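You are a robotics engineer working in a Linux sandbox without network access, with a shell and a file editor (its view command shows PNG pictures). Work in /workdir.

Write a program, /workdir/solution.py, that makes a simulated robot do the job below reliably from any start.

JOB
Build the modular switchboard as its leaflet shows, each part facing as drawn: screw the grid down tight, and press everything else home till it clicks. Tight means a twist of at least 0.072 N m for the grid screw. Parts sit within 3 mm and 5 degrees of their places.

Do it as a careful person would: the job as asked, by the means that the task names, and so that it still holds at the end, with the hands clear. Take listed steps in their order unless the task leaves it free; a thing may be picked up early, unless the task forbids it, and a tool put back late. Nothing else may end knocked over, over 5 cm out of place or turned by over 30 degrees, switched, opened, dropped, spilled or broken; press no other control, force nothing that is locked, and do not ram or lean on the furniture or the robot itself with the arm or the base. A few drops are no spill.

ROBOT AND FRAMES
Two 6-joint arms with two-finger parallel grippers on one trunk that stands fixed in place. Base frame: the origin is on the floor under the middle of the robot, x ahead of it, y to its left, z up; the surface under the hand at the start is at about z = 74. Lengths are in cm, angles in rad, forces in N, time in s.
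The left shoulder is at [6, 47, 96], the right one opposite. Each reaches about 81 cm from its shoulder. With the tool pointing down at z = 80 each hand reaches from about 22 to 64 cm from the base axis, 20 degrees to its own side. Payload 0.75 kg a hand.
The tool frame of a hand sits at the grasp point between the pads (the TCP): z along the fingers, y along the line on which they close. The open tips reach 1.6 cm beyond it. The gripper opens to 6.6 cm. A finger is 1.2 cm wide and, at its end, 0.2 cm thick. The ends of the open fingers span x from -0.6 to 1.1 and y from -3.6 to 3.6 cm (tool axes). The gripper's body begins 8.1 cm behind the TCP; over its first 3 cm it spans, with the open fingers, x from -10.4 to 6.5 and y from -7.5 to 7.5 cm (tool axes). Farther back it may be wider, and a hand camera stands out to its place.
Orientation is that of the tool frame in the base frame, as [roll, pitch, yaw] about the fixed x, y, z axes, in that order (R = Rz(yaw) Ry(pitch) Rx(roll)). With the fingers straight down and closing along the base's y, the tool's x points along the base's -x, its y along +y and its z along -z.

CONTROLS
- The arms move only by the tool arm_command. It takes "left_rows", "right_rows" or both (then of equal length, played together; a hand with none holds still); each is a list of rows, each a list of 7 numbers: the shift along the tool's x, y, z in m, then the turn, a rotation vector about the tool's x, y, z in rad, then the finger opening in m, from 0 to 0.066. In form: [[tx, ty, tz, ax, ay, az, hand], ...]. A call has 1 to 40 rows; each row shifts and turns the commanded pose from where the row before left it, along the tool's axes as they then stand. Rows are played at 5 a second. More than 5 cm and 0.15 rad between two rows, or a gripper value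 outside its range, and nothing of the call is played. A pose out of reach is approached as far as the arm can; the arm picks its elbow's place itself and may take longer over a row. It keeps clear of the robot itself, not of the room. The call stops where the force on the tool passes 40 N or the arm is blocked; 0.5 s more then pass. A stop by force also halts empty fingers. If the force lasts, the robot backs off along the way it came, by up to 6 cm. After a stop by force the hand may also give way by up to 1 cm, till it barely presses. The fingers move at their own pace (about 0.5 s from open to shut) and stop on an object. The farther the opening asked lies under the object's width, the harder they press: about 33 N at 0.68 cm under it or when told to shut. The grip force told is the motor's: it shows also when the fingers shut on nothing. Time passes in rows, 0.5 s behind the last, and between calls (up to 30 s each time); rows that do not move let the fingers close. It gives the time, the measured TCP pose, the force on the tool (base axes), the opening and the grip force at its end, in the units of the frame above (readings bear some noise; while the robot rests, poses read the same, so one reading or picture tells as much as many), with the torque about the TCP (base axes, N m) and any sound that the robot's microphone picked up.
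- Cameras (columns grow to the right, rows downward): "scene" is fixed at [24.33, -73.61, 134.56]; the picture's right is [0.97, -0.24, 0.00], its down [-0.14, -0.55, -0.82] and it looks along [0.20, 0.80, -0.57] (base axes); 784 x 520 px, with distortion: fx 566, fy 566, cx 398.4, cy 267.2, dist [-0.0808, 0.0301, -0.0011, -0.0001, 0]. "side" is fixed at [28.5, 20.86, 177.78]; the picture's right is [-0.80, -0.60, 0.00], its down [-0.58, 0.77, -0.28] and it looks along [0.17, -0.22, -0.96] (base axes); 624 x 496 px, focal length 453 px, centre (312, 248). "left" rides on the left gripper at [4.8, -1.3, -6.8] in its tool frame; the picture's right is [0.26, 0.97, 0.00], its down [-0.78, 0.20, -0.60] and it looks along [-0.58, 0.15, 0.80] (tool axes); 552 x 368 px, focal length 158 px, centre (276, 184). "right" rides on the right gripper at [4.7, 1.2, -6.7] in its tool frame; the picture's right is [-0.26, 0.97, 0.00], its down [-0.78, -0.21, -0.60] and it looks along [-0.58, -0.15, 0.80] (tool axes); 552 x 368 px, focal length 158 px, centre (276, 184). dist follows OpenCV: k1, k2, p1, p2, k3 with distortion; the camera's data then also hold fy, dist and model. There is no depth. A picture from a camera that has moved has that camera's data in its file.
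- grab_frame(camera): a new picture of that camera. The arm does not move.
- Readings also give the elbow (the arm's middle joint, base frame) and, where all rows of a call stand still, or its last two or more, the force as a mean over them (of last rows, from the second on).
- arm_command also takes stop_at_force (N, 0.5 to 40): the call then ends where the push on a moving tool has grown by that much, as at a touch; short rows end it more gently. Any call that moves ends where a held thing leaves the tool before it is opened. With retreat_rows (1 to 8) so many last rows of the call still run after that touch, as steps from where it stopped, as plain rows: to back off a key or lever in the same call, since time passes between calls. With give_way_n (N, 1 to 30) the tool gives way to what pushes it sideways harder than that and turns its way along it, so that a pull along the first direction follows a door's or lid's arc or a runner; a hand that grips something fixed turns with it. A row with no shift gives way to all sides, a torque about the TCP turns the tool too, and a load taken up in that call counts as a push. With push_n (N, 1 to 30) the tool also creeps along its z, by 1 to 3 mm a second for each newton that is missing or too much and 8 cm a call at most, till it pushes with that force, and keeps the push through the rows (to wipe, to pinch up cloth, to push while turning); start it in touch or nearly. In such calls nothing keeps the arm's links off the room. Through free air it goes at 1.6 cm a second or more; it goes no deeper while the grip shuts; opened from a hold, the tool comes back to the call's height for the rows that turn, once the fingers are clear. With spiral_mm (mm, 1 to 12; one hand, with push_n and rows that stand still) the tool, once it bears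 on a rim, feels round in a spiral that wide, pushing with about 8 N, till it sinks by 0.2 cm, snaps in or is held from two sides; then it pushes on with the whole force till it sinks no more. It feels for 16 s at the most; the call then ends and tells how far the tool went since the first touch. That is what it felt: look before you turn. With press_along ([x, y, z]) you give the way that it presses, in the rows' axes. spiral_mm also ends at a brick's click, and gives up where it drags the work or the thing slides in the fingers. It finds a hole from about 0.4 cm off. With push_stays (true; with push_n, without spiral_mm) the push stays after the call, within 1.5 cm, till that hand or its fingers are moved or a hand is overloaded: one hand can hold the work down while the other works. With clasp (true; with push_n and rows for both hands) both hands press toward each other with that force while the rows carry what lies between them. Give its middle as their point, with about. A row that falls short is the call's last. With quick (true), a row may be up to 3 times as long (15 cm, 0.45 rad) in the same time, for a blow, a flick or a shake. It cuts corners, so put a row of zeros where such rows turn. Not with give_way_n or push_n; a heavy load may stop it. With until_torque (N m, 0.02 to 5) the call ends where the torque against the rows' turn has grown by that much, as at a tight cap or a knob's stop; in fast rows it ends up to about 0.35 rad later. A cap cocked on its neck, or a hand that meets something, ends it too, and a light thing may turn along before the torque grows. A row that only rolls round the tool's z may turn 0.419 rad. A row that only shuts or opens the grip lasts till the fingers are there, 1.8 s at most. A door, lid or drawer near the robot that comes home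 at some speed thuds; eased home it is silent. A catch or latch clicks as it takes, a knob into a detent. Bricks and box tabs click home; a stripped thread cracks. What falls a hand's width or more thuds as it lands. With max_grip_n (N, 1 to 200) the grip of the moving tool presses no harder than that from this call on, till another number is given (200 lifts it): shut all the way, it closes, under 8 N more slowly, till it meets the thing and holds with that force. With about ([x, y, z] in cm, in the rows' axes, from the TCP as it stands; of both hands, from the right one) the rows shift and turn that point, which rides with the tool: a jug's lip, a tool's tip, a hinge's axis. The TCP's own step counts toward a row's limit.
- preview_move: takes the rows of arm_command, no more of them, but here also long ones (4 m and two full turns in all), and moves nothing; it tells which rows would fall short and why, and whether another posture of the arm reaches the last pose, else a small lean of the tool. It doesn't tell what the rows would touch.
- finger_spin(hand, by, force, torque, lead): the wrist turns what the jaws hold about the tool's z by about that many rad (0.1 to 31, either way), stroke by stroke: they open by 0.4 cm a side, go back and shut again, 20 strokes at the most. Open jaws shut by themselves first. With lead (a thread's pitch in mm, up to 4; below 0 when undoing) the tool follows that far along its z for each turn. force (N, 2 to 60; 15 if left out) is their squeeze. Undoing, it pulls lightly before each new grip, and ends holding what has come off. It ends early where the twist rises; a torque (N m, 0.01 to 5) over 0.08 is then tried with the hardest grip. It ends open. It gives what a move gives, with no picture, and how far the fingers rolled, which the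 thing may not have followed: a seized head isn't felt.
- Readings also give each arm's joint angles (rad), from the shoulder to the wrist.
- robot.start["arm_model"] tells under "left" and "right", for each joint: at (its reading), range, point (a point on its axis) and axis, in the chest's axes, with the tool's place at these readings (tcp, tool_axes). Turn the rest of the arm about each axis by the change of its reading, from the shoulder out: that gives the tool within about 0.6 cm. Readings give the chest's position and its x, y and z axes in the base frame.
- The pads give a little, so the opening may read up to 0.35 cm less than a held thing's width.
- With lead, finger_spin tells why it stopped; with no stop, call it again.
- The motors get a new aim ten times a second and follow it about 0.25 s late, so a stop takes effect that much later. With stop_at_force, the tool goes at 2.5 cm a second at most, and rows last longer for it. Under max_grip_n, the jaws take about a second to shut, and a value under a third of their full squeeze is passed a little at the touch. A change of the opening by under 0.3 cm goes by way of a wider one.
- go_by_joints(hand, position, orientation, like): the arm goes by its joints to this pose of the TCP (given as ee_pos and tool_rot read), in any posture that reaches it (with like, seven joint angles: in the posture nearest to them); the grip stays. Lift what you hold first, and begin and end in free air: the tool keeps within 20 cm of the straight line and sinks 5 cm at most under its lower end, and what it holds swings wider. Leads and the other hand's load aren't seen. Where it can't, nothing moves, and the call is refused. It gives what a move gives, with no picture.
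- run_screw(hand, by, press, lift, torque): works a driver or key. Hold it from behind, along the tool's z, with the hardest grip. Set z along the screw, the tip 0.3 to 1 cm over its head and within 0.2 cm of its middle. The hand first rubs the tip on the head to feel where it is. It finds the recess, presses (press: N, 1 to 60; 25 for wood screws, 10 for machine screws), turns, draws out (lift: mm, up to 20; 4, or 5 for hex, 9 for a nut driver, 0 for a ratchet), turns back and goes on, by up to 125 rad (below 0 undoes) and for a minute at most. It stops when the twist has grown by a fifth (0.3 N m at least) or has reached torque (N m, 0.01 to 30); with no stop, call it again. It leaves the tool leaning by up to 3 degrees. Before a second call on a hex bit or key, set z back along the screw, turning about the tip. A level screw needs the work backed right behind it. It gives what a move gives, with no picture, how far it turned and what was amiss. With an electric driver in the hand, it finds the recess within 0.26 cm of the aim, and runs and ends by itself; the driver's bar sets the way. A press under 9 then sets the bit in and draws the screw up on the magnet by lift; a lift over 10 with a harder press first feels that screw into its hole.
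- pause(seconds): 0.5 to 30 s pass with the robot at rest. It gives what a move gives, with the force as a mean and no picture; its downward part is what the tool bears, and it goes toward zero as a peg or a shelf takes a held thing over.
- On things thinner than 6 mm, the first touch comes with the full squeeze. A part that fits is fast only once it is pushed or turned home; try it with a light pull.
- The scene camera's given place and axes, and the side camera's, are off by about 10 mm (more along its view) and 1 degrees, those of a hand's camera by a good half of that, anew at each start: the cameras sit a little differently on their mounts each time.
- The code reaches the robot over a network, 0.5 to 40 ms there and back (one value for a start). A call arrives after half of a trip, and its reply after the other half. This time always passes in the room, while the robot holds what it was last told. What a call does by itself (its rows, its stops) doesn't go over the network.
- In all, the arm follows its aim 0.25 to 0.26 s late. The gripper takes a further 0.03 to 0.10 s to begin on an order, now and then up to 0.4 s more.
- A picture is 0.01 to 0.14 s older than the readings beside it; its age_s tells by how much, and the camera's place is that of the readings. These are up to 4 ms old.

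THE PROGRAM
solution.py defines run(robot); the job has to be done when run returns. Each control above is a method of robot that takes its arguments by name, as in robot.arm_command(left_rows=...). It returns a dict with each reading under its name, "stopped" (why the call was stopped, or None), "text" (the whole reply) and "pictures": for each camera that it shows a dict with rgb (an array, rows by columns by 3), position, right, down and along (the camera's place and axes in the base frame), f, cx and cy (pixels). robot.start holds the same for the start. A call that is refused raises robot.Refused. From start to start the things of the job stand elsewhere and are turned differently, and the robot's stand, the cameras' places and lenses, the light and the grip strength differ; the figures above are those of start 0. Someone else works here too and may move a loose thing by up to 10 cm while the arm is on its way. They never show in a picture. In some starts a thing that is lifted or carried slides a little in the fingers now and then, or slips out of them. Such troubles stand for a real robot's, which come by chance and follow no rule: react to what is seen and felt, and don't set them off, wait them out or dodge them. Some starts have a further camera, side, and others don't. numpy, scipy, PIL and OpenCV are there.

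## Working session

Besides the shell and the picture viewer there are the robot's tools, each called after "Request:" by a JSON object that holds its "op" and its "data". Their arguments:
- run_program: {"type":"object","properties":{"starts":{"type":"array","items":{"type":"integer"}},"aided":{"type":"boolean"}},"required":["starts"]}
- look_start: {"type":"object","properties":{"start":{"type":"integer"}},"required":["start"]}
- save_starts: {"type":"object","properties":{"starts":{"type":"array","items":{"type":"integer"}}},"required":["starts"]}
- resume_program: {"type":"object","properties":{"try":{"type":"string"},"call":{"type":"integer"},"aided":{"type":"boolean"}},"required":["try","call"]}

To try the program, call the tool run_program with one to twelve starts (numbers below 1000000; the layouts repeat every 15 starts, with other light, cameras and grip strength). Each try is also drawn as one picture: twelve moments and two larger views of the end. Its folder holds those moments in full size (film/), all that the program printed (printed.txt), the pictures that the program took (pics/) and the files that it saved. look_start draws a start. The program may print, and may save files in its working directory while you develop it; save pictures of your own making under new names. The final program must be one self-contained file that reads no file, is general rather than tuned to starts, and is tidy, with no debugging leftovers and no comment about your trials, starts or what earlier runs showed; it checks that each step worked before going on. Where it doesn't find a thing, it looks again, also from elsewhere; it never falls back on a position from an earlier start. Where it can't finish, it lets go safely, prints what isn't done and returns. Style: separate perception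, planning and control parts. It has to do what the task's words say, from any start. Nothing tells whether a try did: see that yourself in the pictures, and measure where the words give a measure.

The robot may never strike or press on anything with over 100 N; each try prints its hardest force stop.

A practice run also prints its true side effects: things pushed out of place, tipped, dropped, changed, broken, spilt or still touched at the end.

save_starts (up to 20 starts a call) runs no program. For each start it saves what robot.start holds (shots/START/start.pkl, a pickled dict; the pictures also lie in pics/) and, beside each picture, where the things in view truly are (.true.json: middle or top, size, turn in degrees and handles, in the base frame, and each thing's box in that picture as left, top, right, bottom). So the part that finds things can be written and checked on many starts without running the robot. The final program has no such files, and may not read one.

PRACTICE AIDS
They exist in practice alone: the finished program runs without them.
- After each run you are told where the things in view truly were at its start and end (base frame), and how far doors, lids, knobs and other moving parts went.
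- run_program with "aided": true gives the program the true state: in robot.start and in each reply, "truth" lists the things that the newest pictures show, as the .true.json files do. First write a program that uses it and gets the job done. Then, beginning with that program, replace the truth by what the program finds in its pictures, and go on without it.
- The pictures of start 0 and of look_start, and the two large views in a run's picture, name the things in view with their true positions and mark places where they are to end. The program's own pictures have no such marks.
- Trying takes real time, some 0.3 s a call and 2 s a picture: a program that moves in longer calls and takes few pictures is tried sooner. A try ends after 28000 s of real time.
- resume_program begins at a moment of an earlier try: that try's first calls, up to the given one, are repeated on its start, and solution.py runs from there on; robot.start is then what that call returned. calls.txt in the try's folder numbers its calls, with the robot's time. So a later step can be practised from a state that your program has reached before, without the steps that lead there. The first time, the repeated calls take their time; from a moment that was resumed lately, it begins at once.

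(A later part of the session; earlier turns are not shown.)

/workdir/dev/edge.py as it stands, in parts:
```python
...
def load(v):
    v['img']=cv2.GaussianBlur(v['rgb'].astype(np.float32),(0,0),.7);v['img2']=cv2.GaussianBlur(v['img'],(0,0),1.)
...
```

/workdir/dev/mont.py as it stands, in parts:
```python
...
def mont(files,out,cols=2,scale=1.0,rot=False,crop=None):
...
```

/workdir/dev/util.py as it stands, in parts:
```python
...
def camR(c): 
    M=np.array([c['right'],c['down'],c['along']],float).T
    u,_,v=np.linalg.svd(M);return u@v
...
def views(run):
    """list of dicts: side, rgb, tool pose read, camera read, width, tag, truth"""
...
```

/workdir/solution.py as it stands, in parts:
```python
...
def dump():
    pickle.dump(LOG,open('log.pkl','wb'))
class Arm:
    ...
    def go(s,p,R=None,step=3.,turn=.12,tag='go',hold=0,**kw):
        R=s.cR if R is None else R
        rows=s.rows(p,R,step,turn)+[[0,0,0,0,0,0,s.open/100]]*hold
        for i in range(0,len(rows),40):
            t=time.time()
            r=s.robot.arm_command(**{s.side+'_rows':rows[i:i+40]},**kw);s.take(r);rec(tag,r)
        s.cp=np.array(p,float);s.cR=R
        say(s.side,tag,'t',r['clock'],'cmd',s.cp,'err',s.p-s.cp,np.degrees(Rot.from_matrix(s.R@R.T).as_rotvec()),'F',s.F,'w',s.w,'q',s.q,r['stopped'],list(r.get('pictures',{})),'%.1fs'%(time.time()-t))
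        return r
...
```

View /workdir/v/m.png

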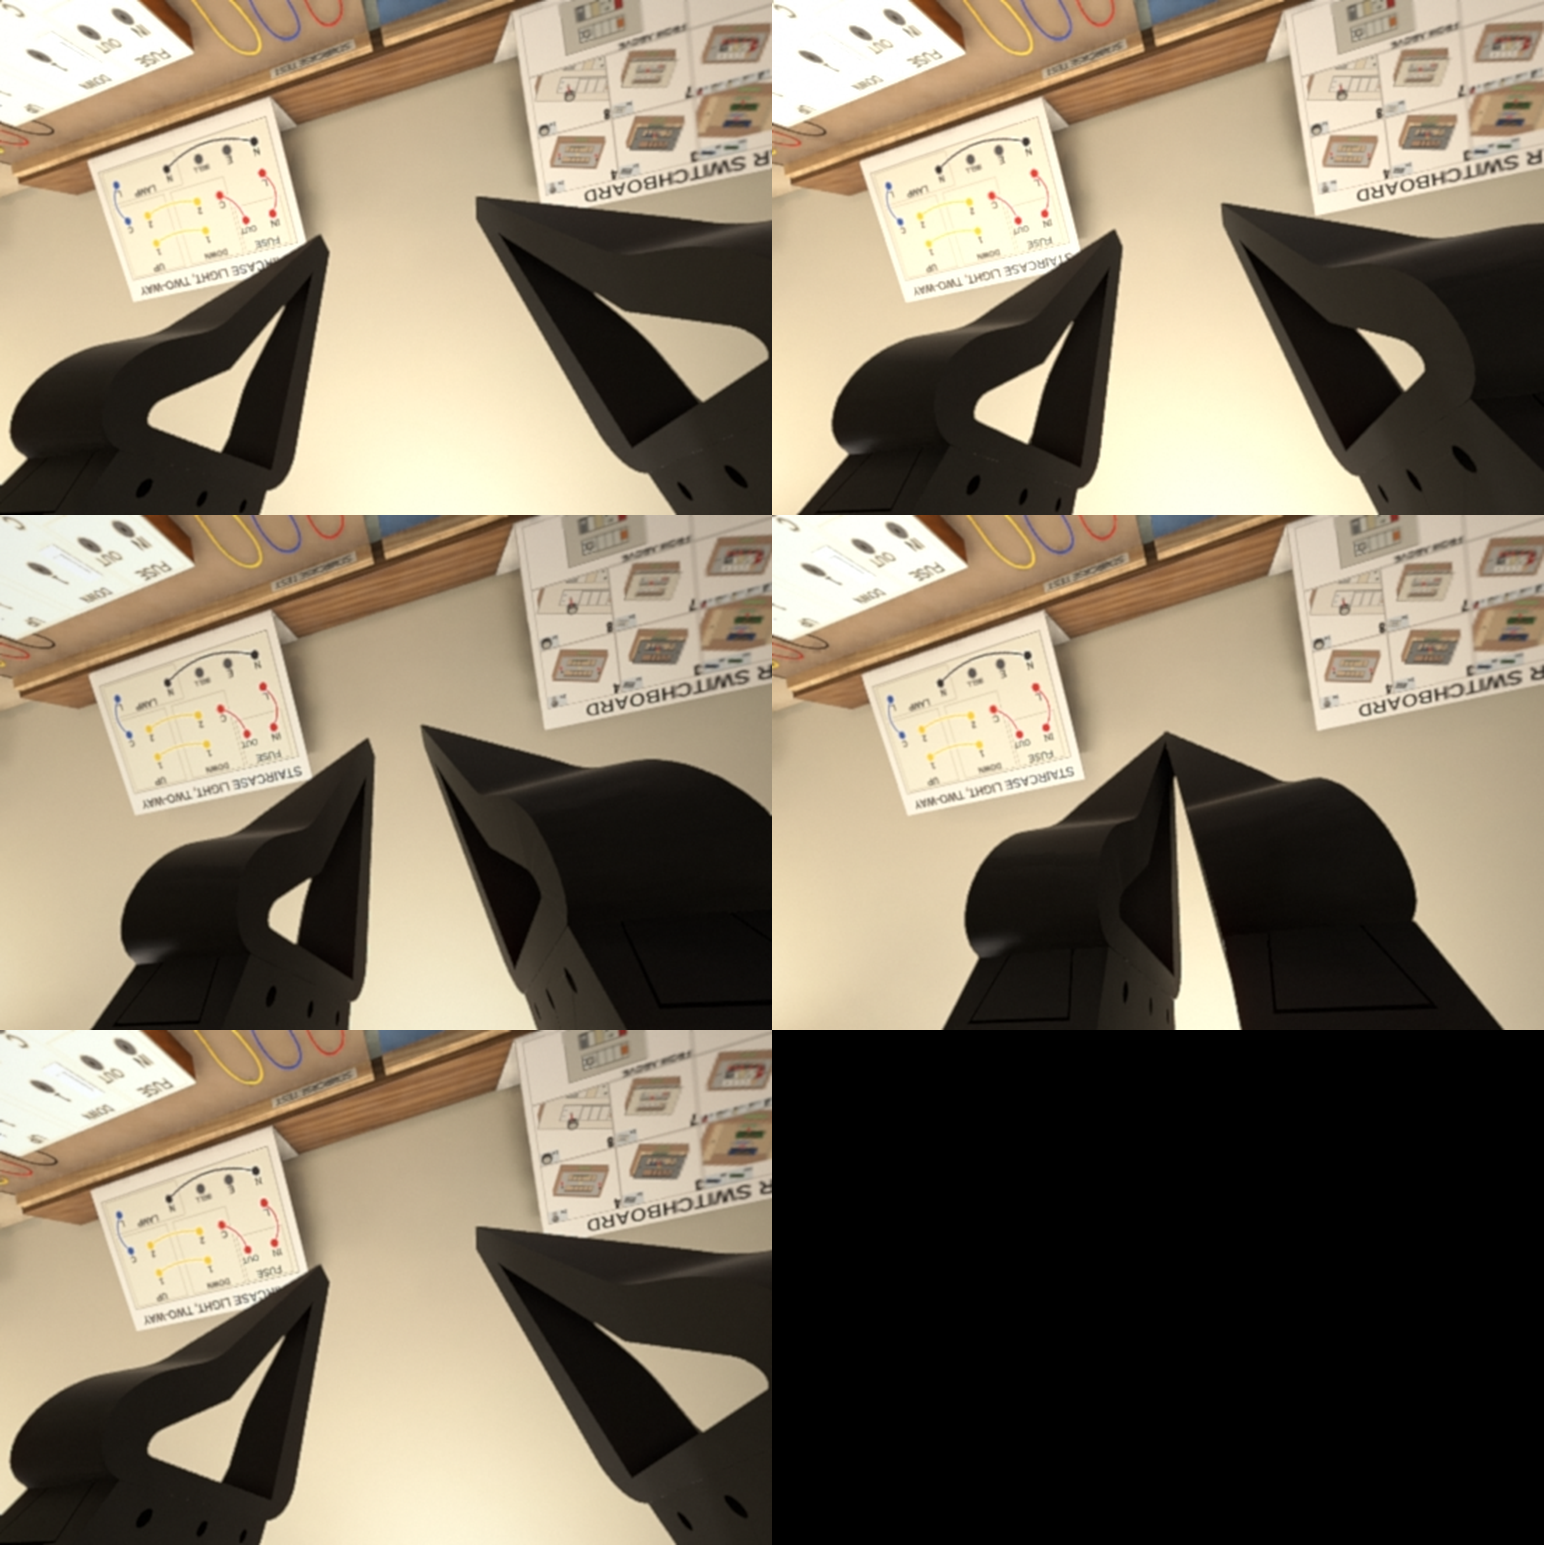

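```bash
cd /workdir && cat > src/a_geometry.py <<'E'
"""Builds the modular switchboard of the leaflet with two arms and their hand cameras.

Lengths are in cm, angles in rad, poses are 4 x 4 matrices. The work frame has its origin under the
middle of the wall box, on the mat, with x away from the robot, y to its left and z up.

The file has five parts: geometry, models, perception, planning and control.
"""
import itertools
from dataclasses import dataclass, field, replace

import cv2
import numpy as np
from scipy.spatial.transform import Rotation

# ======================================================================================
# Geometry
# ======================================================================================

DEG = np.pi / 180
X, Y, Z = np.eye(3)


def shift(x=0.0, y=0.0, z=0.0):
    pose = np.eye(4)
    pose[:3, 3] = x, y, z
    return pose


def turn(rotation_vector):
    pose = np.eye(4)
    pose[:3, :3] = cv2.Rodrigues(np.asarray(rotation_vector, float))[0]
    return pose


def inverse(pose):
    result = np.eye(4)
    result[:3, :3] = pose[:3, :3].T
    result[:3, 3] = -pose[:3, :3].T @ pose[:3, 3]
    return result


def apply(pose, points):
    return np.asarray(points, float) @ pose[:3, :3].T + pose[:3, 3]


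def nudged(pose, step):
    """The pose shifted by step[:3] and turned about its own origin by step[3:], in outer axes."""
    result = turn(step[3:]) @ pose
    result[:3, 3] = pose[:3, 3] + step[:3]
    return result


def difference(pose, reference):
    """The step that nudges the reference into the pose."""
    rotation = Rotation.from_matrix(pose[:3, :3] @ reference[:3, :3].T)
    return np.r_[pose[:3, 3] - reference[:3, 3], rotation.as_rotvec()]


def lever(offset):
    """Turns a small step of a body at one point into its step at a point that lies offset from it."""
    result = np.eye(6)
    result[:3, 3:] = np.cross(offset, np.eye(3))
    return result


def spread(*deviations):
    return np.diag(np.square(deviations))


def length(vectors):
    return np.linalg.norm(vectors, axis=-1)


def unit(vectors):
    return vectors / np.maximum(length(vectors), 1e-9)[..., None]


def yaw_of(pose):
    return np.arctan2(pose[1, 0], pose[0, 0])


def tilt_of(pose):
    return np.arccos(np.clip(pose[2, 2], -1, 1))


def lattice(*axes):
    return np.stack(np.meshgrid(*axes, indexing="ij"), -1).reshape(-1, len(axes)).astype(float)


FINGERS_DOWN = turn(np.pi * Y)


class Linkage:
    """Kinematics of one arm as its motors read it: waist, shoulder, elbow and three wrist joints."""

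    def __init__(self, start, side):
        model = start["arm_model"][side]
        points = np.array(model["point"])
        self.sense = np.sign(model["axis"][0][2])
        self.shoulder = points[1] + start["chest position"]
        upper = points[3] - points[1]
        self.upper = length(upper)
        self.crank = np.arctan2(length(upper[:2]), upper[2]) - model["at"][1]
        self.fore = length(points[5] - points[3])
        self.hand = length(model["tcp"] - points[5])
        self.low, self.high = np.delete(model["range"], 2, axis=0).T
        self.span = self.upper + self.fore

    def motion(self, q):
        """The tool's pose, and its step for a unit turn of each joint."""
        s = self.sense
        chain = ((s * Z, q[0], 0), (Y, q[1] + self.crank, self.upper), (Y, q[2] - self.crank, self.fore),
                 (s * Z, q[3], 0), (Y, q[4], 0), (s * Z, q[5], self.hand))
        pose, axes, points = shift(*self.shoulder), [], []
        for axis, angle, link in chain:
            axes.append(pose[:3, :3] @ axis)
            points.append(pose[:3, 3])
            pose = pose @ turn(angle * axis) @ shift(z=link)
        return pose, np.hstack([np.cross(axes, pose[:3, 3] - points), axes]).T

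    def pose(self, q):
        return self.motion(q)[0]

    def wrist(self, poses):
        """The wrist's middle as seen from the shoulder."""
        return poses[..., :3, 3] - poses[..., :3, 2] * self.hand - self.shoulder

    def joints(self, poses):
        """Joint angles for one pose or an array of poses, elbow up."""
        wrist = self.wrist(poses)
        heading = np.arctan2(wrist[..., 1], wrist[..., 0])
        cosine = (length(wrist) ** 2 - self.upper ** 2 - self.fore ** 2) / (2 * self.upper * self.fore)
        bend = np.arccos(np.clip(cosine, -1, 1))
        lean = (np.arctan2(length(wrist[..., :2]), wrist[..., 2])
                - np.arctan2(self.fore * np.sin(bend), self.upper + self.fore * np.cos(bend)))
        slope = lean + bend
        along = np.stack([np.cos(heading) * np.sin(slope), np.sin(heading) * np.sin(slope), np.cos(slope)], -1)
        across = np.stack([-np.sin(heading), np.cos(heading), 0 * heading], -1)
        m = np.stack([np.cross(across, along), across, along], -2) @ poses[..., :3, :3]
        s = self.sense
        return np.stack([s * heading, lean - self.crank, bend + self.crank,
                         s * np.arctan2(m[..., 1, 2], m[..., 0, 2]), np.arccos(np.clip(m[..., 2, 2], -1, 1)),
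                         s * np.arctan2(m[..., 2, 1], -m[..., 2, 0])], -1)

    def weight_levers(self, q):
        """How strongly the arm's weight turns each joint, in rough units."""
        upper, fore, roll, pitch = q[..., 1] + self.crank, q[..., 1] + q[..., 2], q[..., 3], q[..., 4]
        hand = np.sin(fore) * np.cos(pitch) + np.cos(fore) * np.sin(pitch) * np.cos(roll)
        elbow = np.sin(fore) + 0.2 * hand
        return np.stack([0 * fore, 1.3 * np.sin(upper) + elbow, elbow, -np.sin(fore) * np.sin(pitch) * np.sin(roll),
                         np.cos(fore) * np.sin(pitch) + np.sin(fore) * np.cos(pitch) * np.cos(roll), 0 * fore], -1)
E
cat > src/b_models.py <<'E'
# ======================================================================================
# Models: the shapes of the kit, the bench and the hand, and what the leaflet asks for
# ======================================================================================


class Shape:
    """A rigid body: the edges that show in a picture, and the blocks and upright drums that fill it."""

    def __init__(self, edges=(), solids=()):
        self.edges = np.array(edges, float).reshape(-1, 2, 3)
        self.solids = np.array(solids, float).reshape(-1, 7)
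        self.centres, self.halves, self.round = self.solids[:, :3], self.solids[:, 3:6], self.solids[:, 6] > 0
        self.radius = length(abs(self.centres) + self.halves).max(initial=0)

    def distance(self, points):
        """From each point to the body; below zero inside it."""
        offsets = points[..., None, :] - self.centres
        gaps = abs(offsets) - self.halves
        gaps[..., self.round, 0] = length(offsets[..., self.round, :2]) - self.halves[self.round, 0]
        gaps[..., self.round, 1] = -np.inf
        return (length(np.maximum(gaps, 0)) + np.minimum(gaps.max(-1), 0)).min(-1, initial=np.inf)

    def hides(self, eye, points, margin=-0.03):
        """Whether the body, grown by the margin, stands between the eye and each point."""
        start, halves = eye - self.centres, np.maximum(self.halves + margin, 0.005)
        rays = (points - eye)[:, None] + 1e-9
        enter = (-np.sign(rays) * halves - start) / rays
        leave = (np.sign(rays) * halves - start) / rays
        if self.round.any():
            flat, origin = rays[..., :2], start[self.round, :2]
            nearest = -(flat * origin).sum(-1) / (flat ** 2).sum(-1)
            inside = halves[self.round, 0] ** 2 - ((origin + nearest[..., None] * flat) ** 2).sum(-1)
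            chord = np.sign(inside) * np.sqrt(abs(inside)) / length(flat)
            enter[:, self.round, 0], leave[:, self.round, 0] = nearest - chord, nearest + chord
        enter, leave = enter.max(-1), leave.min(-1)
        return ((enter < leave) & (enter < 0.999) & (leave > 0)).any(-1)

    def outline(self, eye):
        """The edges, with the sides of the drums as they are seen from the eye."""
        centres, halves = self.centres[self.round], self.halves[self.round]
        towards = (eye - centres) * [1, 1, 0]
        sine = np.minimum(halves[:, :1] / np.maximum(length(towards), 1e-6)[:, None], 1)
        lines = [self.edges]
        for side in (-1, 1):
            normal = unit(towards) * sine + side * np.cross(Z, unit(towards)) * np.sqrt(1 - sine ** 2)
            middle = centres + halves[:, :1] * normal
            lines.append(np.stack([middle - halves * Z, middle + halves * Z], 1))
        return np.concatenate(lines)


def loop(corners):
    return list(zip(corners, np.roll(corners, -1, axis=0)))


def rectangle(half_x, half_y, z, x=0.0, y=0.0):
    return loop([(x + i * half_x, y + j * half_y, z) for i, j in ((-1, -1), (1, -1), (1, 1), (-1, 1))])


def circle(radius, z, x=0.0, y=0.0):
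    angles = np.linspace(0, 2 * np.pi, 12 if radius < 0.8 else 24, endpoint=False)
    radius /= np.cos(angles[1] / 2)
    return loop([(x + radius * np.cos(a), y + radius * np.sin(a), z) for a in angles])


def frame(half_x, half_y, foot, top):
    """All twelve edges of a block."""
    posts = [((x, y, foot), (x, y, top)) for x in (-half_x, half_x) for y in (-half_y, half_y)]
    return rectangle(half_x, half_y, foot) + rectangle(half_x, half_y, top) + posts


def block(half_x, half_y, foot, top, x=0.0, y=0.0):
    return [(x, y, (foot + top) / 2, half_x, half_y, (top - foot) / 2, 0)]


def drum(radius, foot, top, x=0.0, y=0.0):
    return [(x, y, (foot + top) / 2, radius, radius, (top - foot) / 2, 1)]


def span(xs, ys, zs):
    return block(np.ptp(xs) / 2, np.ptp(ys) / 2, *zs, np.mean(xs), np.mean(ys))


def both(make):
    return make(-1) + make(1)


@dataclass(eq=False)
class Thing:
    shape: Shape
    pose: np.ndarray = field(default_factory=shift)

    def distance(self, points):
        return self.shape.distance(apply(inverse(self.pose), points))

    def hides(self, eye, points, margin=-0.03):
        back = inverse(self.pose)
        return self.shape.hides(apply(back, eye), apply(back, points), margin)


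MAT_HEIGHT = 75.2
MAT_X, MAT_Y = (-12.0, 20.18), (-40.56, 39.55)
TABLE_Z, TABLE_FRONT = -1.2, -15.18
BOX_X, BOX_Y, BOX_TOP = 8.0, 11.25, 5.0
INNER_X, INNER_Y, FLOOR = 7.13, 10.38, 0.66
LEDGE_Y, LEDGE_TOP = 7.64, 4.1
BAR_X, PEG_Y, SCREW_Y, ROW_X, PITCH = 3.0, 2.8, 9.0, 3.35, 2.25

BOX = Shape(
    rectangle(BOX_X, BOX_Y, BOX_TOP) + rectangle(INNER_X, INNER_Y, BOX_TOP)
    + rectangle(INNER_X, LEDGE_Y, LEDGE_TOP)[::2] + both(lambda s: rectangle(0.6, 2.0, FLOOR, s * BAR_X)),
    block(BOX_X, BOX_Y, 0, FLOOR)
    + both(lambda s: span((s * INNER_X, s * BOX_X), (-BOX_Y, BOX_Y), (0, BOX_TOP))
           + span((-BOX_X, BOX_X), (s * INNER_Y, s * BOX_Y), (0, BOX_TOP))
           + span((-INNER_X, INNER_X), (s * LEDGE_Y, s * INNER_Y), (0, LEDGE_TOP))))

BENCH = Shape(
    [((MAT_X[0], MAT_Y[0], 0), (MAT_X[0], MAT_Y[1], 0)), ((MAT_X[1], MAT_Y[0], 0), (MAT_X[1], -10, 0)),
     ((TABLE_FRONT, -60, TABLE_Z), (TABLE_FRONT, 40, TABLE_Z))] + [((MAT_X[0], y, 0), (17, y, 0)) for y in MAT_Y],
    span(MAT_X, MAT_Y, (TABLE_Z, 0)) + span((TABLE_FRONT, 28), (-90, 43), (-5, TABLE_Z)))

FINGERTIP = np.array([0.34, 0.0, 1.63])
FINGER_SECTIONS = np.array([  # z, x from, x to, y from and y to beyond the half opening; tool axes
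    [1.63, -0.14, 0.82, 0.0, 0.18], [-2.0, -1.44, 1.55, 0.36, 1.77], [-2.8, -1.72, 1.72, 0.44, 2.2],
    [-3.5, -2.0, 1.9, 0.5, 3.4], [-4.5, -2.33, 2.06, 0.6, 4.1], [-6.0, -2.4, 2.1, 0.7, 4.2],
    [-8.1, -2.4, 2.1, 0.7, 4.2]])


def finger_corners(opening):
    """Corners by finger and cross-section, in tool axes."""
    return np.array([[[(x, side * (opening / 2 + y), z) for x in (x0, x1) for y in (y0, y1)]
                      for z, x0, x1, y0, y1 in FINGER_SECTIONS] for side in (-1, 1)])


def finger_edges(opening, eye):
    """The straight edges that outline the fingers for a camera at the eye, in tool axes."""
    edges = []
    for side, corners in zip((-1, 1), finger_corners(opening)):
        edges.append((corners[0, 3], corners[1, 3]))
        if opening / 2 - side * eye[1] > 0.9:
            edges += [(corners[0, 0], corners[4, 0]), (corners[0, 0], corners[0, 2])]
    return edges
E
cat > src/c_perception.py <<'E'
# ======================================================================================
# Perception
# ======================================================================================


class Picture:
    """One picture of a hand camera, with the arm's state and the camera's pose in the work frame."""

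    def __init__(self, shot, joints, opening, mount, camera):
        self.rgb = cv2.GaussianBlur(np.asarray(shot["rgb"], np.float32), (0, 0), 0.7)
        self.focal = shot["f"]
        self.middle = np.array([shot["cx"], shot["cy"]]) - 0.5
        self.size = np.array(self.rgb.shape[1::-1])
        self.joints, self.opening, self.mount, self.camera = joints, opening, mount, camera
        fingers = np.zeros(self.rgb.shape[:2], np.uint8)
        for corners in self.project(apply(self.tool, finger_corners(opening))):
            for piece in np.concatenate([corners[:-1], corners[1:]], 1):
                cv2.fillConvexPoly(fingers, cv2.convexHull(np.round(piece).astype(np.int32)), 1)
        self.fingers = cv2.dilate(fingers, np.ones((9, 9), np.uint8)) > 0

    @property
    def eye(self):
        return self.camera[:3, 3]

    @property
    def tool(self):
        return self.camera @ inverse(self.mount)

    def project(self, points):
        local = (points - self.eye) @ self.camera[:3, :3]
        return local[..., :2] / np.maximum(local[..., 2:], 0.02) * self.focal + self.middle

    def shows(self, pixels):
        """Whether the pixels lie in the picture and off the fingers."""
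        inside = np.clip(pixels, 4, self.size - 5)
        return (inside == pixels).all(-1) & ~self.fingers[inside[..., 1].astype(int), inside[..., 0].astype(int)]

    def colours(self, pixels):
        flat = pixels.reshape(-1, 2).astype(np.float32)
        padded = np.resize(flat, (len(flat) // 1024 + 1, 1024, 2))
        values = cv2.remap(self.rgb, padded, None, cv2.INTER_LINEAR, borderMode=cv2.BORDER_REPLICATE)
        return values.reshape(-1, 3)[:len(flat)].reshape(pixels.shape[:-1] + (3,))

    def blocked(self, points, things, margin=-0.03):
        hidden = np.zeros(len(points), bool)
        rays = unit(points - self.eye)
        for thing in things:
            near = ~hidden & (length(np.cross(rays, thing.pose[:3, 3] - self.eye)) < thing.shape.radius + 0.5)
            if near.any():
                hidden[near] = thing.hides(self.eye, points[near], margin)
        return hidden


@dataclass
class Fit:
    pose: np.ndarray
    information: np.ndarray
    sought: int
    found: int

    @property
    def share(self):
        return self.found / max(self.sought, 1)


def edge_points(picture, thing, others, spacing=6.0):
    """Points along the edges of the thing that the picture should show, and the edges' normals in it."""
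    edges = apply(thing.pose, thing.shape.outline(apply(inverse(thing.pose), picture.eye)))
    along = edges[:, 1] - edges[:, 0]
    sight = edges.mean(1) - picture.eye
    counts = np.minimum(length(np.cross(along, sight)) / length(sight) ** 2 * picture.focal / spacing + 0.75, 60)
    index = np.repeat(np.arange(len(edges)), counts.astype(int))
    fractions = (np.arange(len(index)) - np.searchsorted(index, index) + 0.8) / (counts.astype(int)[index] + 0.6)
    points = edges[index, 0] + fractions[:, None] * along[index]
    pixels = picture.project(points)
    tangents = unit(picture.project(points + 1e-3 * along[index]) - pixels)
    keep = picture.shows(pixels) & (length(points - picture.eye) < 55)
    keep[keep] = ~picture.blocked(points[keep], [thing, *others])
    return points[keep], tangents[keep, ::-1] * [-1, 1]


def nearest_edges(picture, pixels, normals, reach):
    """Where the colour changes most within reach of the pixels, along the normals, and by how much."""
    steps = np.arange(-reach - 1.5, reach + 1.6, 0.5)
    sideways = np.array([-2, -0.7, 0.7, 2])[:, None, None, None] * (normals[:, ::-1] * [-1, 1])[:, None]
    profile = picture.colours(pixels[:, None] + steps[:, None] * normals[:, None] + sideways).mean(0)
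    change = length(profile[:, 2:] - profile[:, :-2])
    before, at, after, steps = change[:, :-2], change[:, 1:-1], change[:, 2:], steps[2:-2]
    score = ((at >= before) & (at > after)) * np.sqrt(at) * np.exp(-0.5 * (steps / (0.6 * reach)) ** 2)
    best = np.arange(len(pixels)), score.argmax(1)
    bend = np.minimum(before[best] - 2 * at[best] + after[best], -1e-6)
    offsets = steps[best[1]] + np.clip(0.25 * (before[best] - after[best]) / bend, -0.5, 0.5)
    return pixels + offsets[:, None] * normals, at[best] * (score[best] > 0)


def fit_edges(sights, pose, covariance, reaches, others=()):
    """Moves a pose, within its covariance, till the edges of the things that ride on it match the pictures.

    Each sight is a picture with these things, placed relative to the pose; the others may hide them.
    """
    guess, stiffness = pose, np.linalg.inv(covariance)
    for reach in reaches:
        local, planes, depths, strengths = [], [], [], []
        for picture, things in sights:
            placed = [Thing(thing.shape, pose @ thing.pose) for thing in things]
            for thing in placed:
                points, normals = edge_points(picture, thing, [t for t in (*placed, *others) if t is not thing])
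                pixels, strength = nearest_edges(picture, picture.project(points), normals, reach)
                view = inverse(picture.camera)[:3]
                planes.append(np.c_[normals * picture.focal, ((picture.middle - pixels) * normals).sum(1)] @ view)
                depths.append(np.tile(view[2], (len(points), 1)))
                local.append(apply(inverse(pose), points))
                strengths.append(strength)
        local, planes, depths, strengths = map(np.concatenate, (local, planes, depths, strengths))
        for scale in np.maximum(reach * 0.5 ** np.arange(5), 0.2 * reach + 0.2):
            points = apply(pose, local)
            depth = np.maximum((points * depths[:, :3]).sum(1) + depths[:, 3], 0.1)
            misses = ((points * planes[:, :3]).sum(1) + planes[:, 3]) / depth
            slopes = np.c_[planes[:, :3], np.cross(points - pose[:3, 3], planes[:, :3])] / depth[:, None]
            weights = np.minimum(strengths / 8, 1) ** 2 / (1 + (misses / scale) ** 2) ** 2 / max(1, scale) ** 2
            information = slopes.T @ (slopes * weights[:, None])
            pull = slopes.T @ (weights * misses) + stiffness @ difference(pose, guess)
            pose = nudged(pose, -np.linalg.solve(information + stiffness, pull))
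    return Fit(pose, information, len(misses), int(((abs(misses) < 1) & (strengths > 3)).sum()))


class Calibration:
    """Where one arm's tool and camera truly are, learnt from pictures of its fingers and of the bench."""

    OFFSETS, SAG, ORIGIN, MOUNT = slice(0, 6), slice(6, 12), slice(12, 15), slice(15, 21)
    PRIOR = np.array([0.04, 0.02, 0.02, 0.05, 0.05, 0.05] + [0.01] * 6 + [30, 30, 0.5] + [0.7] * 3 + [0.012] * 3)
    SCATTER = spread(0.05, 0.05, 0.05, 0.003, 0.003, 0.003)

    def __init__(self, linkage, given_mount):
        self.linkage, self.given_mount = linkage, given_mount
        self.guess = np.zeros(len(self.PRIOR))
        self.guess[self.ORIGIN] = 45, 0, MAT_HEIGHT
        self.values, self.covariance = self.guess.copy(), spread(*self.PRIOR)
        self.stiffness = np.linalg.inv(self.covariance)
        self.views = []

    @property
    def mount(self):
        return nudged(self.given_mount, self.values[self.MOUNT])

    @property
    def base(self):
        """The robot's base frame in the work frame."""
        return shift(*-self.values[self.ORIGIN])

    def error(self, q):
        return self.values[self.OFFSETS] + self.values[self.SAG] * self.linkage.weight_levers(q)

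    def tool(self, q):
        return self.base @ self.linkage.pose(q + self.error(q))

    def joints(self, tools):
        """What the motors read when the tool is at these poses of the work frame."""
        true = self.linkage.joints(inverse(self.base) @ tools)
        return true - self.error(true - self.error(true))

    def camera(self, q):
        """The camera's pose, and its step for a unit change of each calibration value."""
        tool, motion = self.linkage.motion(q + self.error(q))
        camera = tool @ self.mount
        motion = lever(camera[:3, 3] - tool[:3, 3]) @ motion
        return self.base @ camera, np.hstack([motion, motion * self.linkage.weight_levers(q), -np.eye(6, 3),
                                              np.kron(np.eye(2), tool[:3, :3])])

    def learn_mount(self, mount, information):
        known = np.linalg.inv(np.linalg.inv(information + np.eye(6)) + spread(*[0.015] * 3, *[0.002] * 3))
        block_of = self.MOUNT, self.MOUNT
        self.stiffness[block_of] = np.diag(self.PRIOR[self.MOUNT] ** -2) + known
        self.values[self.MOUNT] = self.guess[self.MOUNT] = difference(mount, self.given_mount)
        self.covariance = np.linalg.inv(self.stiffness)

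    def learn_view(self, q, camera, information):
        self.views.append((q, camera, np.linalg.inv(np.linalg.inv(information + 1e-3 * np.eye(6)) + self.SCATTER)))
        if len(self.views) > 60:
            del self.views[20]
        for _ in range(4 if len(self.views) < 12 else 1):
            stiffness, pull = self.stiffness.copy(), self.stiffness @ (self.guess - self.values)
            for joints, seen, weight in self.views:
                expected, slopes = self.camera(joints)
                miss = difference(seen, expected)
                if len(self.views) > 8:
                    weight = weight / np.sqrt(1 + miss @ weight @ miss / 12)
                stiffness += slopes.T @ weight @ slopes
                pull += slopes.T @ weight @ miss
            self.covariance = np.linalg.inv(stiffness)
            self.values = self.values + self.covariance @ pull

    def doubt(self, q):
        """The covariance of the camera's pose."""
        slopes = self.camera(q)[1]
        return slopes @ self.covariance @ slopes.T + 2 * self.SCATTER


def locate_camera(sights, covariance, reaches, others=()):
    """Fits the pose of the camera, the same in all the sights, to things whose places are known."""
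    camera = sights[0][0].camera
    riding = [(picture, [Thing(t.shape, inverse(camera) @ t.pose) for t in things]) for picture, things in sights]
    fit = fit_edges(riding, camera, covariance, reaches, others)
    return replace(fit, pose=camera @ inverse(fit.pose) @ camera)


def find_mount(pictures):
    """The camera's pose in the tool frame, from pictures of the dark fingers before a light wall."""
    given = pictures[0].mount
    offsets = lattice(*[np.linspace(-1.8, 1.8, 25)] * 3)
    contrast, sights = 0, []
    for picture in pictures:
        picture.camera = given
        picture.fingers[:] = False
        fingers = Thing(Shape(finger_edges(picture.opening, picture.eye)))
        points, normals = edge_points(picture, fingers, [], 12)
        cores = np.c_[0.3 + 0 * points[:, 0], np.sign(points[:, 1]) * (picture.opening / 2 + 0.55), 0 * points[:, 0]]
        normals *= np.sign(((picture.project(points) - picture.project(cores)) * normals).sum(1))[:, None]
        pixels = picture.project(points - offsets[:, None])
        for distance in (-5, -2, 2, 5):
            light = np.minimum(picture.colours(pixels + distance * normals).mean(-1), 130)
            contrast = contrast + np.sign(distance) * light.sum(1)
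        sights.append((picture, [fingers]))
    for picture in pictures:
        picture.camera = shift(*offsets[np.argmax(contrast)]) @ given
    return locate_camera(sights, spread(*Calibration.PRIOR[Calibration.MOUNT]), (8, 4, 2))


def find_box(picture):
    """The camera's pose in the work frame, from a picture whose camera is roughly placed over the mat."""
    cell = 0.5
    axis = np.arange(-50, 50, cell)
    points = lattice(axis, axis, [BOX_TOP - 1]).reshape(len(axis), len(axis), 3)
    pixels = picture.project(points)
    rgb = picture.colours(pixels) + 10
    wood = np.clip((rgb[..., 0] - rgb[..., 2]) / (rgb[..., 0] + rgb[..., 2]) - 0.1, -0.25, 0.25) * picture.shows(pixels)
    near = np.arange(-18, 18.1, cell)
    candidates = []
    for yaw in np.arange(-16, 17, 4) * DEG:
        gap = (abs(apply(turn(-yaw * Z), lattice(near, near, [0]))[:, :2]) - [BOX_X, BOX_Y]).max(1)
        pattern = ((gap < 0.3) * 1.0 - 1.3 * ((gap > 0.3) & (gap < 4))).reshape(len(near), len(near))
        match = cv2.filter2D(wood, -1, pattern, borderType=cv2.BORDER_CONSTANT)
        x, y, _ = points.reshape(-1, 3)[match.argmax()]
        candidates.append((match.max(), turn(-yaw * Z) @ shift(-x, -y) @ picture.camera))
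    fits = []
    for _, camera in sorted(candidates, key=lambda candidate: -candidate[0])[:4]:
        about_box = lever(camera[:3, 3] - BOX_TOP * Z)
        covariance = about_box @ spread(2, 2, 2, 0.07, 0.07, 0.07) @ about_box.T
        for scale in (0.95, 1.0, 1.05):
            picture.camera = shift(*camera[:3, 3] * (scale - 1)) @ camera
            picture.camera = locate_camera([(picture, [Thing(BOX)])], covariance, (8, 5, 3)).pose
            fits.append(locate_camera([(picture, [Thing(BOX), Thing(BENCH)])], covariance, (6, 3, 2)))
    return max(fits, key=lambda fit: fit.found)
E
cat > dev/build.py <<'E'
import sys,glob,re
def build(extra=None,final=False):
    parts=[open(f).read().rstrip('\n')+'\n' for f in sorted(glob.glob('/workdir/src/[a-z]_*.py'))]
    s='\n\n'.join(parts)
    if final: s=''.join(l for l in s.splitlines(True) if '#dbg' not in l)
    else:
        s+='\n\n'+open('/workdir/dev/harness.py').read()
        for e in extra or []: s+='\n\n'+open(e).read()
    return s
if __name__=='__main__':
    a=sys.argv[1:]
    s=build(final=True) if a==['final'] else build(a)
    compile(s,'solution.py','exec');open('/workdir/solution.py','w').write(s);print(len(s.splitlines()),'lines')
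E
cat > dev/harness.py <<'E'
import pickle as _pk, time as _time, traceback as _tb
np.set_printoptions(precision=2,suppress=True,linewidth=220)
_LOG=[];_SAY=[None]
def say(*a):
    a=[round(float(x),2) if isinstance(x,(float,np.floating)) else x for x in a]
    if _SAY[0] is None: print(f'[{len(_LOG)}]',*a)
    elif _SAY[0]:
        with open(_SAY[0],'a') as f: print(f'[{len(_LOG)}]',*a,file=f)
def pp(T): return 'None' if T is None else f'{T[:3,3]} y{np.degrees(yaw_of(T)):.1f} t{np.degrees(tilt_of(T)):.1f}'
def dd(d): return f'{d[:3]}{np.round(np.degrees(d[3:]),1)}'
class Recorder:
    def __init__(s,robot): s.robot=robot;s.start=robot.start;s.Refused=robot.Refused;s.f=open('log.pkl','wb');_pk.dump(('start',{},dict(robot.start)),s.f);s.truth=robot.start.get('truth')
    def __getattr__(s,name):
        def call(**kw):
            try: r=getattr(s.robot,name)(**kw)
            except s.robot.Refused as e:
                _LOG.append(name);_pk.dump((name,kw,str(e)),s.f);say('REFUSED',name,e);raise
            q=dict(r)
            if q.get('pictures'): q['pictures']={k:dict(v,rgb=cv2.imencode('.png',np.asarray(v['rgb'],np.uint8))[1]) for k,v in q['pictures'].items()}
            if r.get('truth'): s.truth=r['truth']
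            _LOG.append(name);_pk.dump((name,kw,q),s.f);s.f.flush();return r
        return call
_run=globals().get('run')
def run(robot):
    _SAY[0]='say.txt';t=_time.time();c=_time.process_time()
    try: globals().get('experiment',_run)(Recorder(robot))
    except Exception: say(_tb.format_exc());print(_tb.format_exc()[-600:])
    say('real',_time.time()-t,'cpu',_time.process_time()-c)
E
cat > dev/S.py <<'E'
import sys,pickle,json,glob,time,linecache
sys.path.insert(0,'/workdir')
from dev.build import build
from dev.mont import mont
_src=build();open('/tmp/built.py','w').write(_src)
exec(compile(_src,'/tmp/built.py','exec'))
def readlog(run):
    f=open(glob.glob(f'/workdir/runs/{run}*/log.pkl')[0] if '_' not in run else f'/workdir/runs/{run}/log.pkl','rb');out=[]
    while True:
        try: n,kw,r=pickle.load(f)
        except EOFError: return out
        if n!='start' and isinstance(r,dict):
            for v in (r.get('pictures') or {}).values(): v['rgb']=cv2.imdecode(v['rgb'],1)
        out.append((n,kw,r))
def overlay(pic,things,others=(),sc=2,fingers=False):
    im=cv2.resize(np.clip(pic.rgb,0,255).astype(np.uint8),None,fx=sc,fy=sc,interpolation=cv2.INTER_CUBIC)
    if fingers: cv2.drawContours(im,cv2.findContours(cv2.resize(pic.fingers.astype(np.uint8),None,fx=sc,fy=sc),cv2.RETR_LIST,1)[0],-1,(255,0,255),1)
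    for t in things:
        for u in pic.project(edge_points(pic,t,[o for o in (*things,*others) if o is not t],4)[0]): cv2.circle(im,tuple(np.round(((u+.5)*sc-.5)*16).astype(int)),14,(0,255,255),-1,cv2.LINE_AA,4)
    return im
def P4(p,R):
    T=np.eye(4);T[:3,:3]=R;T[:3,3]=p;return T
E
cat > dev/t1.py <<'E'
from dev.S import *
from dev.util import views
cams=pickle.load(open('dev/fing.pkl','rb'));ims=[];k=0
for run,B in (('005_start0',[50.2,2,0]),('005_start5',[40.2,7,0]),('005_start1',[40.2,2,0])):
    W=views(run);st=pickle.load(open(f'shots/{run[9:]}/start.pkl','rb'))
    for side in('left','right'):
        V=[v for v in W if v['side']==side];L=Linkage(st,side)
        C=Calibration(L,inverse(P4(V[0]['p'],V[0]['R']))@P4(V[0]['cp'],V[0]['cR']))
        def pic(v):
            q=L.joints(P4(v['cp'],v['cR'])@inverse(C.given_mount))
            return Picture(dict(rgb=v['rgb'],f=157.9,cx=276,cy=184),q,v['w'],C.mount,C.camera(q)[0])
        t=time.time();f=find_mount([pic(v) for v in V[:3:2]]);c=cams[k];k+=1
        print(run,side,f.found,f.sought,dd(difference(f.pose,P4(c['c'],c['R']))),np.sqrt(np.diag(np.linalg.inv(f.information))),time.time()-t)
        C.learn_mount(f.pose,f.information)
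        if k in(1,6): ims+=[overlay(pic(v),[],sc=1,fingers=True) for v in V[:4:3]]
        A=[v for v in V if v['tag']!='finger' and v['cp'][2]>100]
        res=[]
        for v in A[:8]:
            p=pic(v);c0=p.camera.copy();t=time.time();f=find_box(p);res.append((f.found,f.sought,np.round(v['cp']-f.pose[:3,3]-B).tolist(),np.round(v['cp']-B).tolist()))
        print(res,time.time()-t)
mont(ims,'v/m.png',2)
E
python3 -m dev.t1
```

```text
005_start0 left 101 104 [ 0.   -0.01  0.08][ 0.  -0.2 -0.2] [0.03 0.05 0.05 0.   0.01 0.  ] 0.17156243324279785
[(199, 203, [1.0, 1.0, 75.0], [-12.0, 0.0, 103.0]), (94, 145, [0.0, 4.0, 76.0], [-15.0, 34.0, 100.0]), (95, 196, [-2.0, 4.0, 75.0], [-14.0, 22.0, 100.0]), (51, 86, [4.0, 4.0, 76.0], [-2.0, 18.0, 102.0]), (80, 140, [0.0, 2.0, 75.0], [11.0, 25.0, 101.0])] 0.16449761390686035
005_start0 right 87 87 [ 0.   -0.01 -0.07][ 0.   0.1 -0.3] [0.05 0.07 0.08 0.01 0.01 0.01] 0.12821435928344727
[(78, 108, [0.0, -5.0, 74.0], [-5.0, -34.0, 100.0]), (180, 194, [-1.0, 0.0, 73.0], [-6.0, -21.0, 100.0]), (118, 129, [1.0, 1.0, 74.0], [3.0, -36.0, 101.0]), (113, 143, [0.0, -2.0, 74.0], [-9.0, -38.0, 102.0]), (213, 215, [1.0, 1.0, 74.0], [-11.0, -11.0, 102.0]), (104, 154, [30.0, -29.0, 80.0], [-7.0, -25.0, 101.0])] 0.16248250007629395
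005_start5 left 101 101 [-0.01 -0.02  0.07][-0.   0.2 -0.2] [0.03 0.06 0.05 0.   0.01 0.  ] 0.16495800018310547
[(82, 169, [27.0, 25.0, 78.0], [-5.0, 32.0, 100.0]), (195, 209, [0.0, -1.0, 76.0], [-20.0, 15.0, 101.0]), (124, 194, [-1.0, -1.0, 77.0], [-16.0, 13.0, 100.0]), (197, 202, [1.0, 0.0, 75.0], [-8.0, -5.0, 103.0]), (35, 77, [24.0, 38.0, 75.0], [2.0, 27.0, 100.0]), (124, 138, [1.0, 0.0, 75.0], [-4.0, 4.0, 101.0]), (69, 162, [4.0, -0.0, 76.0], [11.0, 25.0, 101.0])] 0.1681046485900879
005_start5 right 111 111 [-0.02 -0.02 -0.04][ 0.1  0.  -0.2] [0.03 0.04 0.04 0.   0.   0.  ] 0.13192510604858398
[(111, 167, [0.0, -5.0, 73.0], [3.0, -36.0, 102.0]), (196, 203, [-0.0, -0.0, 75.0], [-9.0, -20.0, 101.0]), (180, 193, [-0.0, -0.0, 75.0], [-15.0, -31.0, 101.0]), (108, 151, [-0.0, -1.0, 75.0], [2.0, -20.0, 101.0]), (66, 149, [10.0, -51.0, 75.0], [7.0, -22.0, 100.0]), (90, 164, [-1.0, -52.0, 75.0], [-0.0, -23.0, 100.0])] 0.16968417167663574
005_start1 left 104 104 [0.01 0.   0.03][-0.1 -0.   0.1] [0.03 0.05 0.05 0.   0.01 0.  ] 0.12252545356750488
[(233, 243, [0.0, 0.0, 75.0], [1.0, 4.0, 101.0]), (138, 144, [0.0, 0.0, 75.0], [-16.0, 34.0, 100.0]), (154, 174, [-0.0, 1.0, 75.0], [-14.0, 22.0, 101.0]), (56, 96, [3.0, 4.0, 76.0], [-3.0, 18.0, 102.0]), (142, 212, [-1.0, 2.0, 73.0], [-20.0, 15.0, 101.0]), (53, 148, [-15.0, 15.0, 81.0], [2.0, 27.0, 100.0]), (44, 98, [21.0, 35.0, 74.0], [9.0, 25.0, 102.0]), (130, 134, [0.0, -0.0, 75.0], [-4.0, 4.0, 101.0])] 0.15683960914611816
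005_start1 right 104 104 [-0.05  0.05 -0.01][0.2 0.1 0.2] [0.03 0.05 0.05 0.   0.01 0.  ] 0.11525750160217285
[(190, 210, [-0.0, 0.0, 75.0], [-8.0, -4.0, 103.0]), (186, 195, [-1.0, 0.0, 75.0], [-9.0, -21.0, 102.0]), (65, 157, [10.0, -48.0, 78.0], [7.0, -22.0, 100.0])] 0.16509675979614258
```

View /workdir/v/m.png

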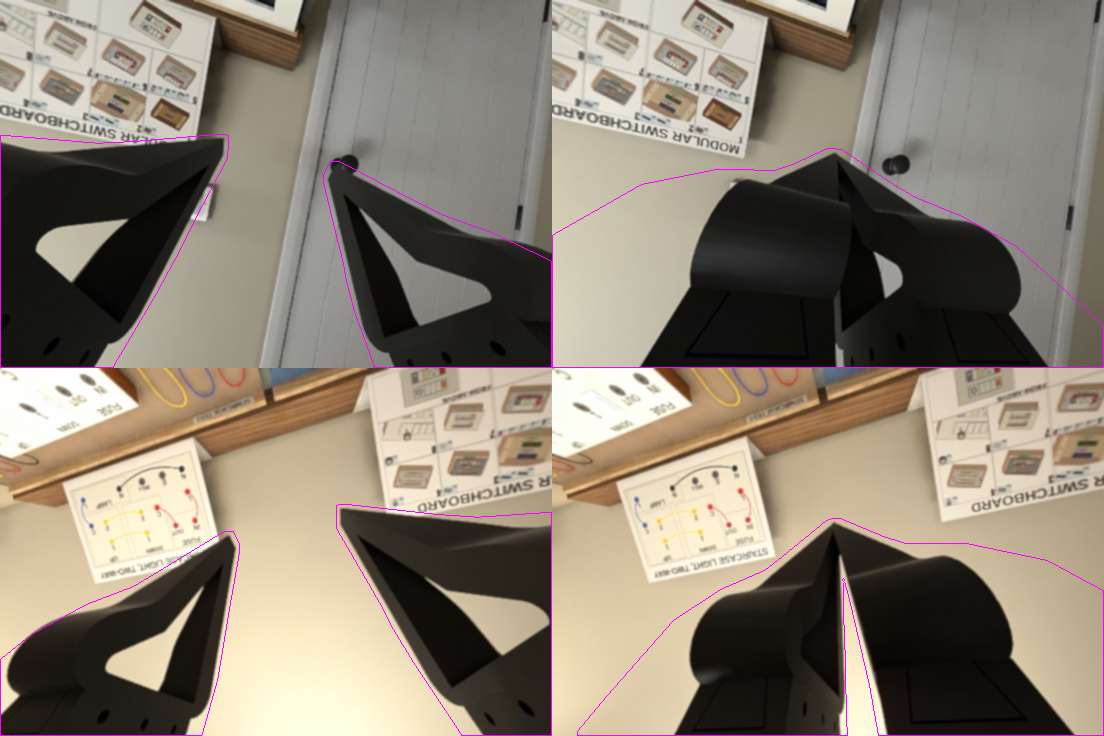

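```bash
cd /workdir && cat > dev/t2.py <<'E'
from dev.util import *
from dev.mont import mont
BOXES={0:(50.2,2),8:(50.2,2),1:(40.2,2),2:(40.2,7),4:(40.2,7),5:(40.2,7),9:(40.2,7),13:(40.2,7),3:(45.2,2),14:(45.2,2),6:(40.2,-3),10:(40.2,-3),7:(40.2,17),11:(45.2,17),12:(40.2,12)}
def pr(c,P):
    K=np.array([[c['f'],0,c['cx']],[0,c.get('fy',c['f']),c['cy']],[0,0,1]],float)
    X=(np.array(P,float)-c['position'])@camR(c)
    return cv2.projectPoints(X,np.zeros(3),np.zeros(3),K,np.array(c.get('dist',[0]*5),float))[0][:,0]
if __name__=='__main__':
  ims=[]
  for s,n in((0,'side'),(11,'scene'),(6,'scene'),(7,'scene')):
    c=pickle.load(open(f'shots/{s}/start.pkl','rb'))['pictures'][n];im=c['rgb'].copy();B=np.r_[BOXES[s],75.2]
    def line(a,b,col):
        for u in pr(c,np.linspace(a,b,30)):
            if abs(u).max()<3000: cv2.circle(im,tuple(u.astype(int)),1,col,-1)
    line([20,-60,83],[20,60,83],(255,0,0))
    for y in(-21.5,21.5,-55,-85): line(B+[21,y,5],B+[25,y,35],(255,0,255))
    line(B+[21,-90,5],B+[21,40,5],(0,255,255));line(B+[28,-90,5],B+[28,40,5],(255,255,0))
    ims.append(im)
  mont(ims,'v/m.png',2)
E
python3 -m dev.t2
```

```text
(no output)
```

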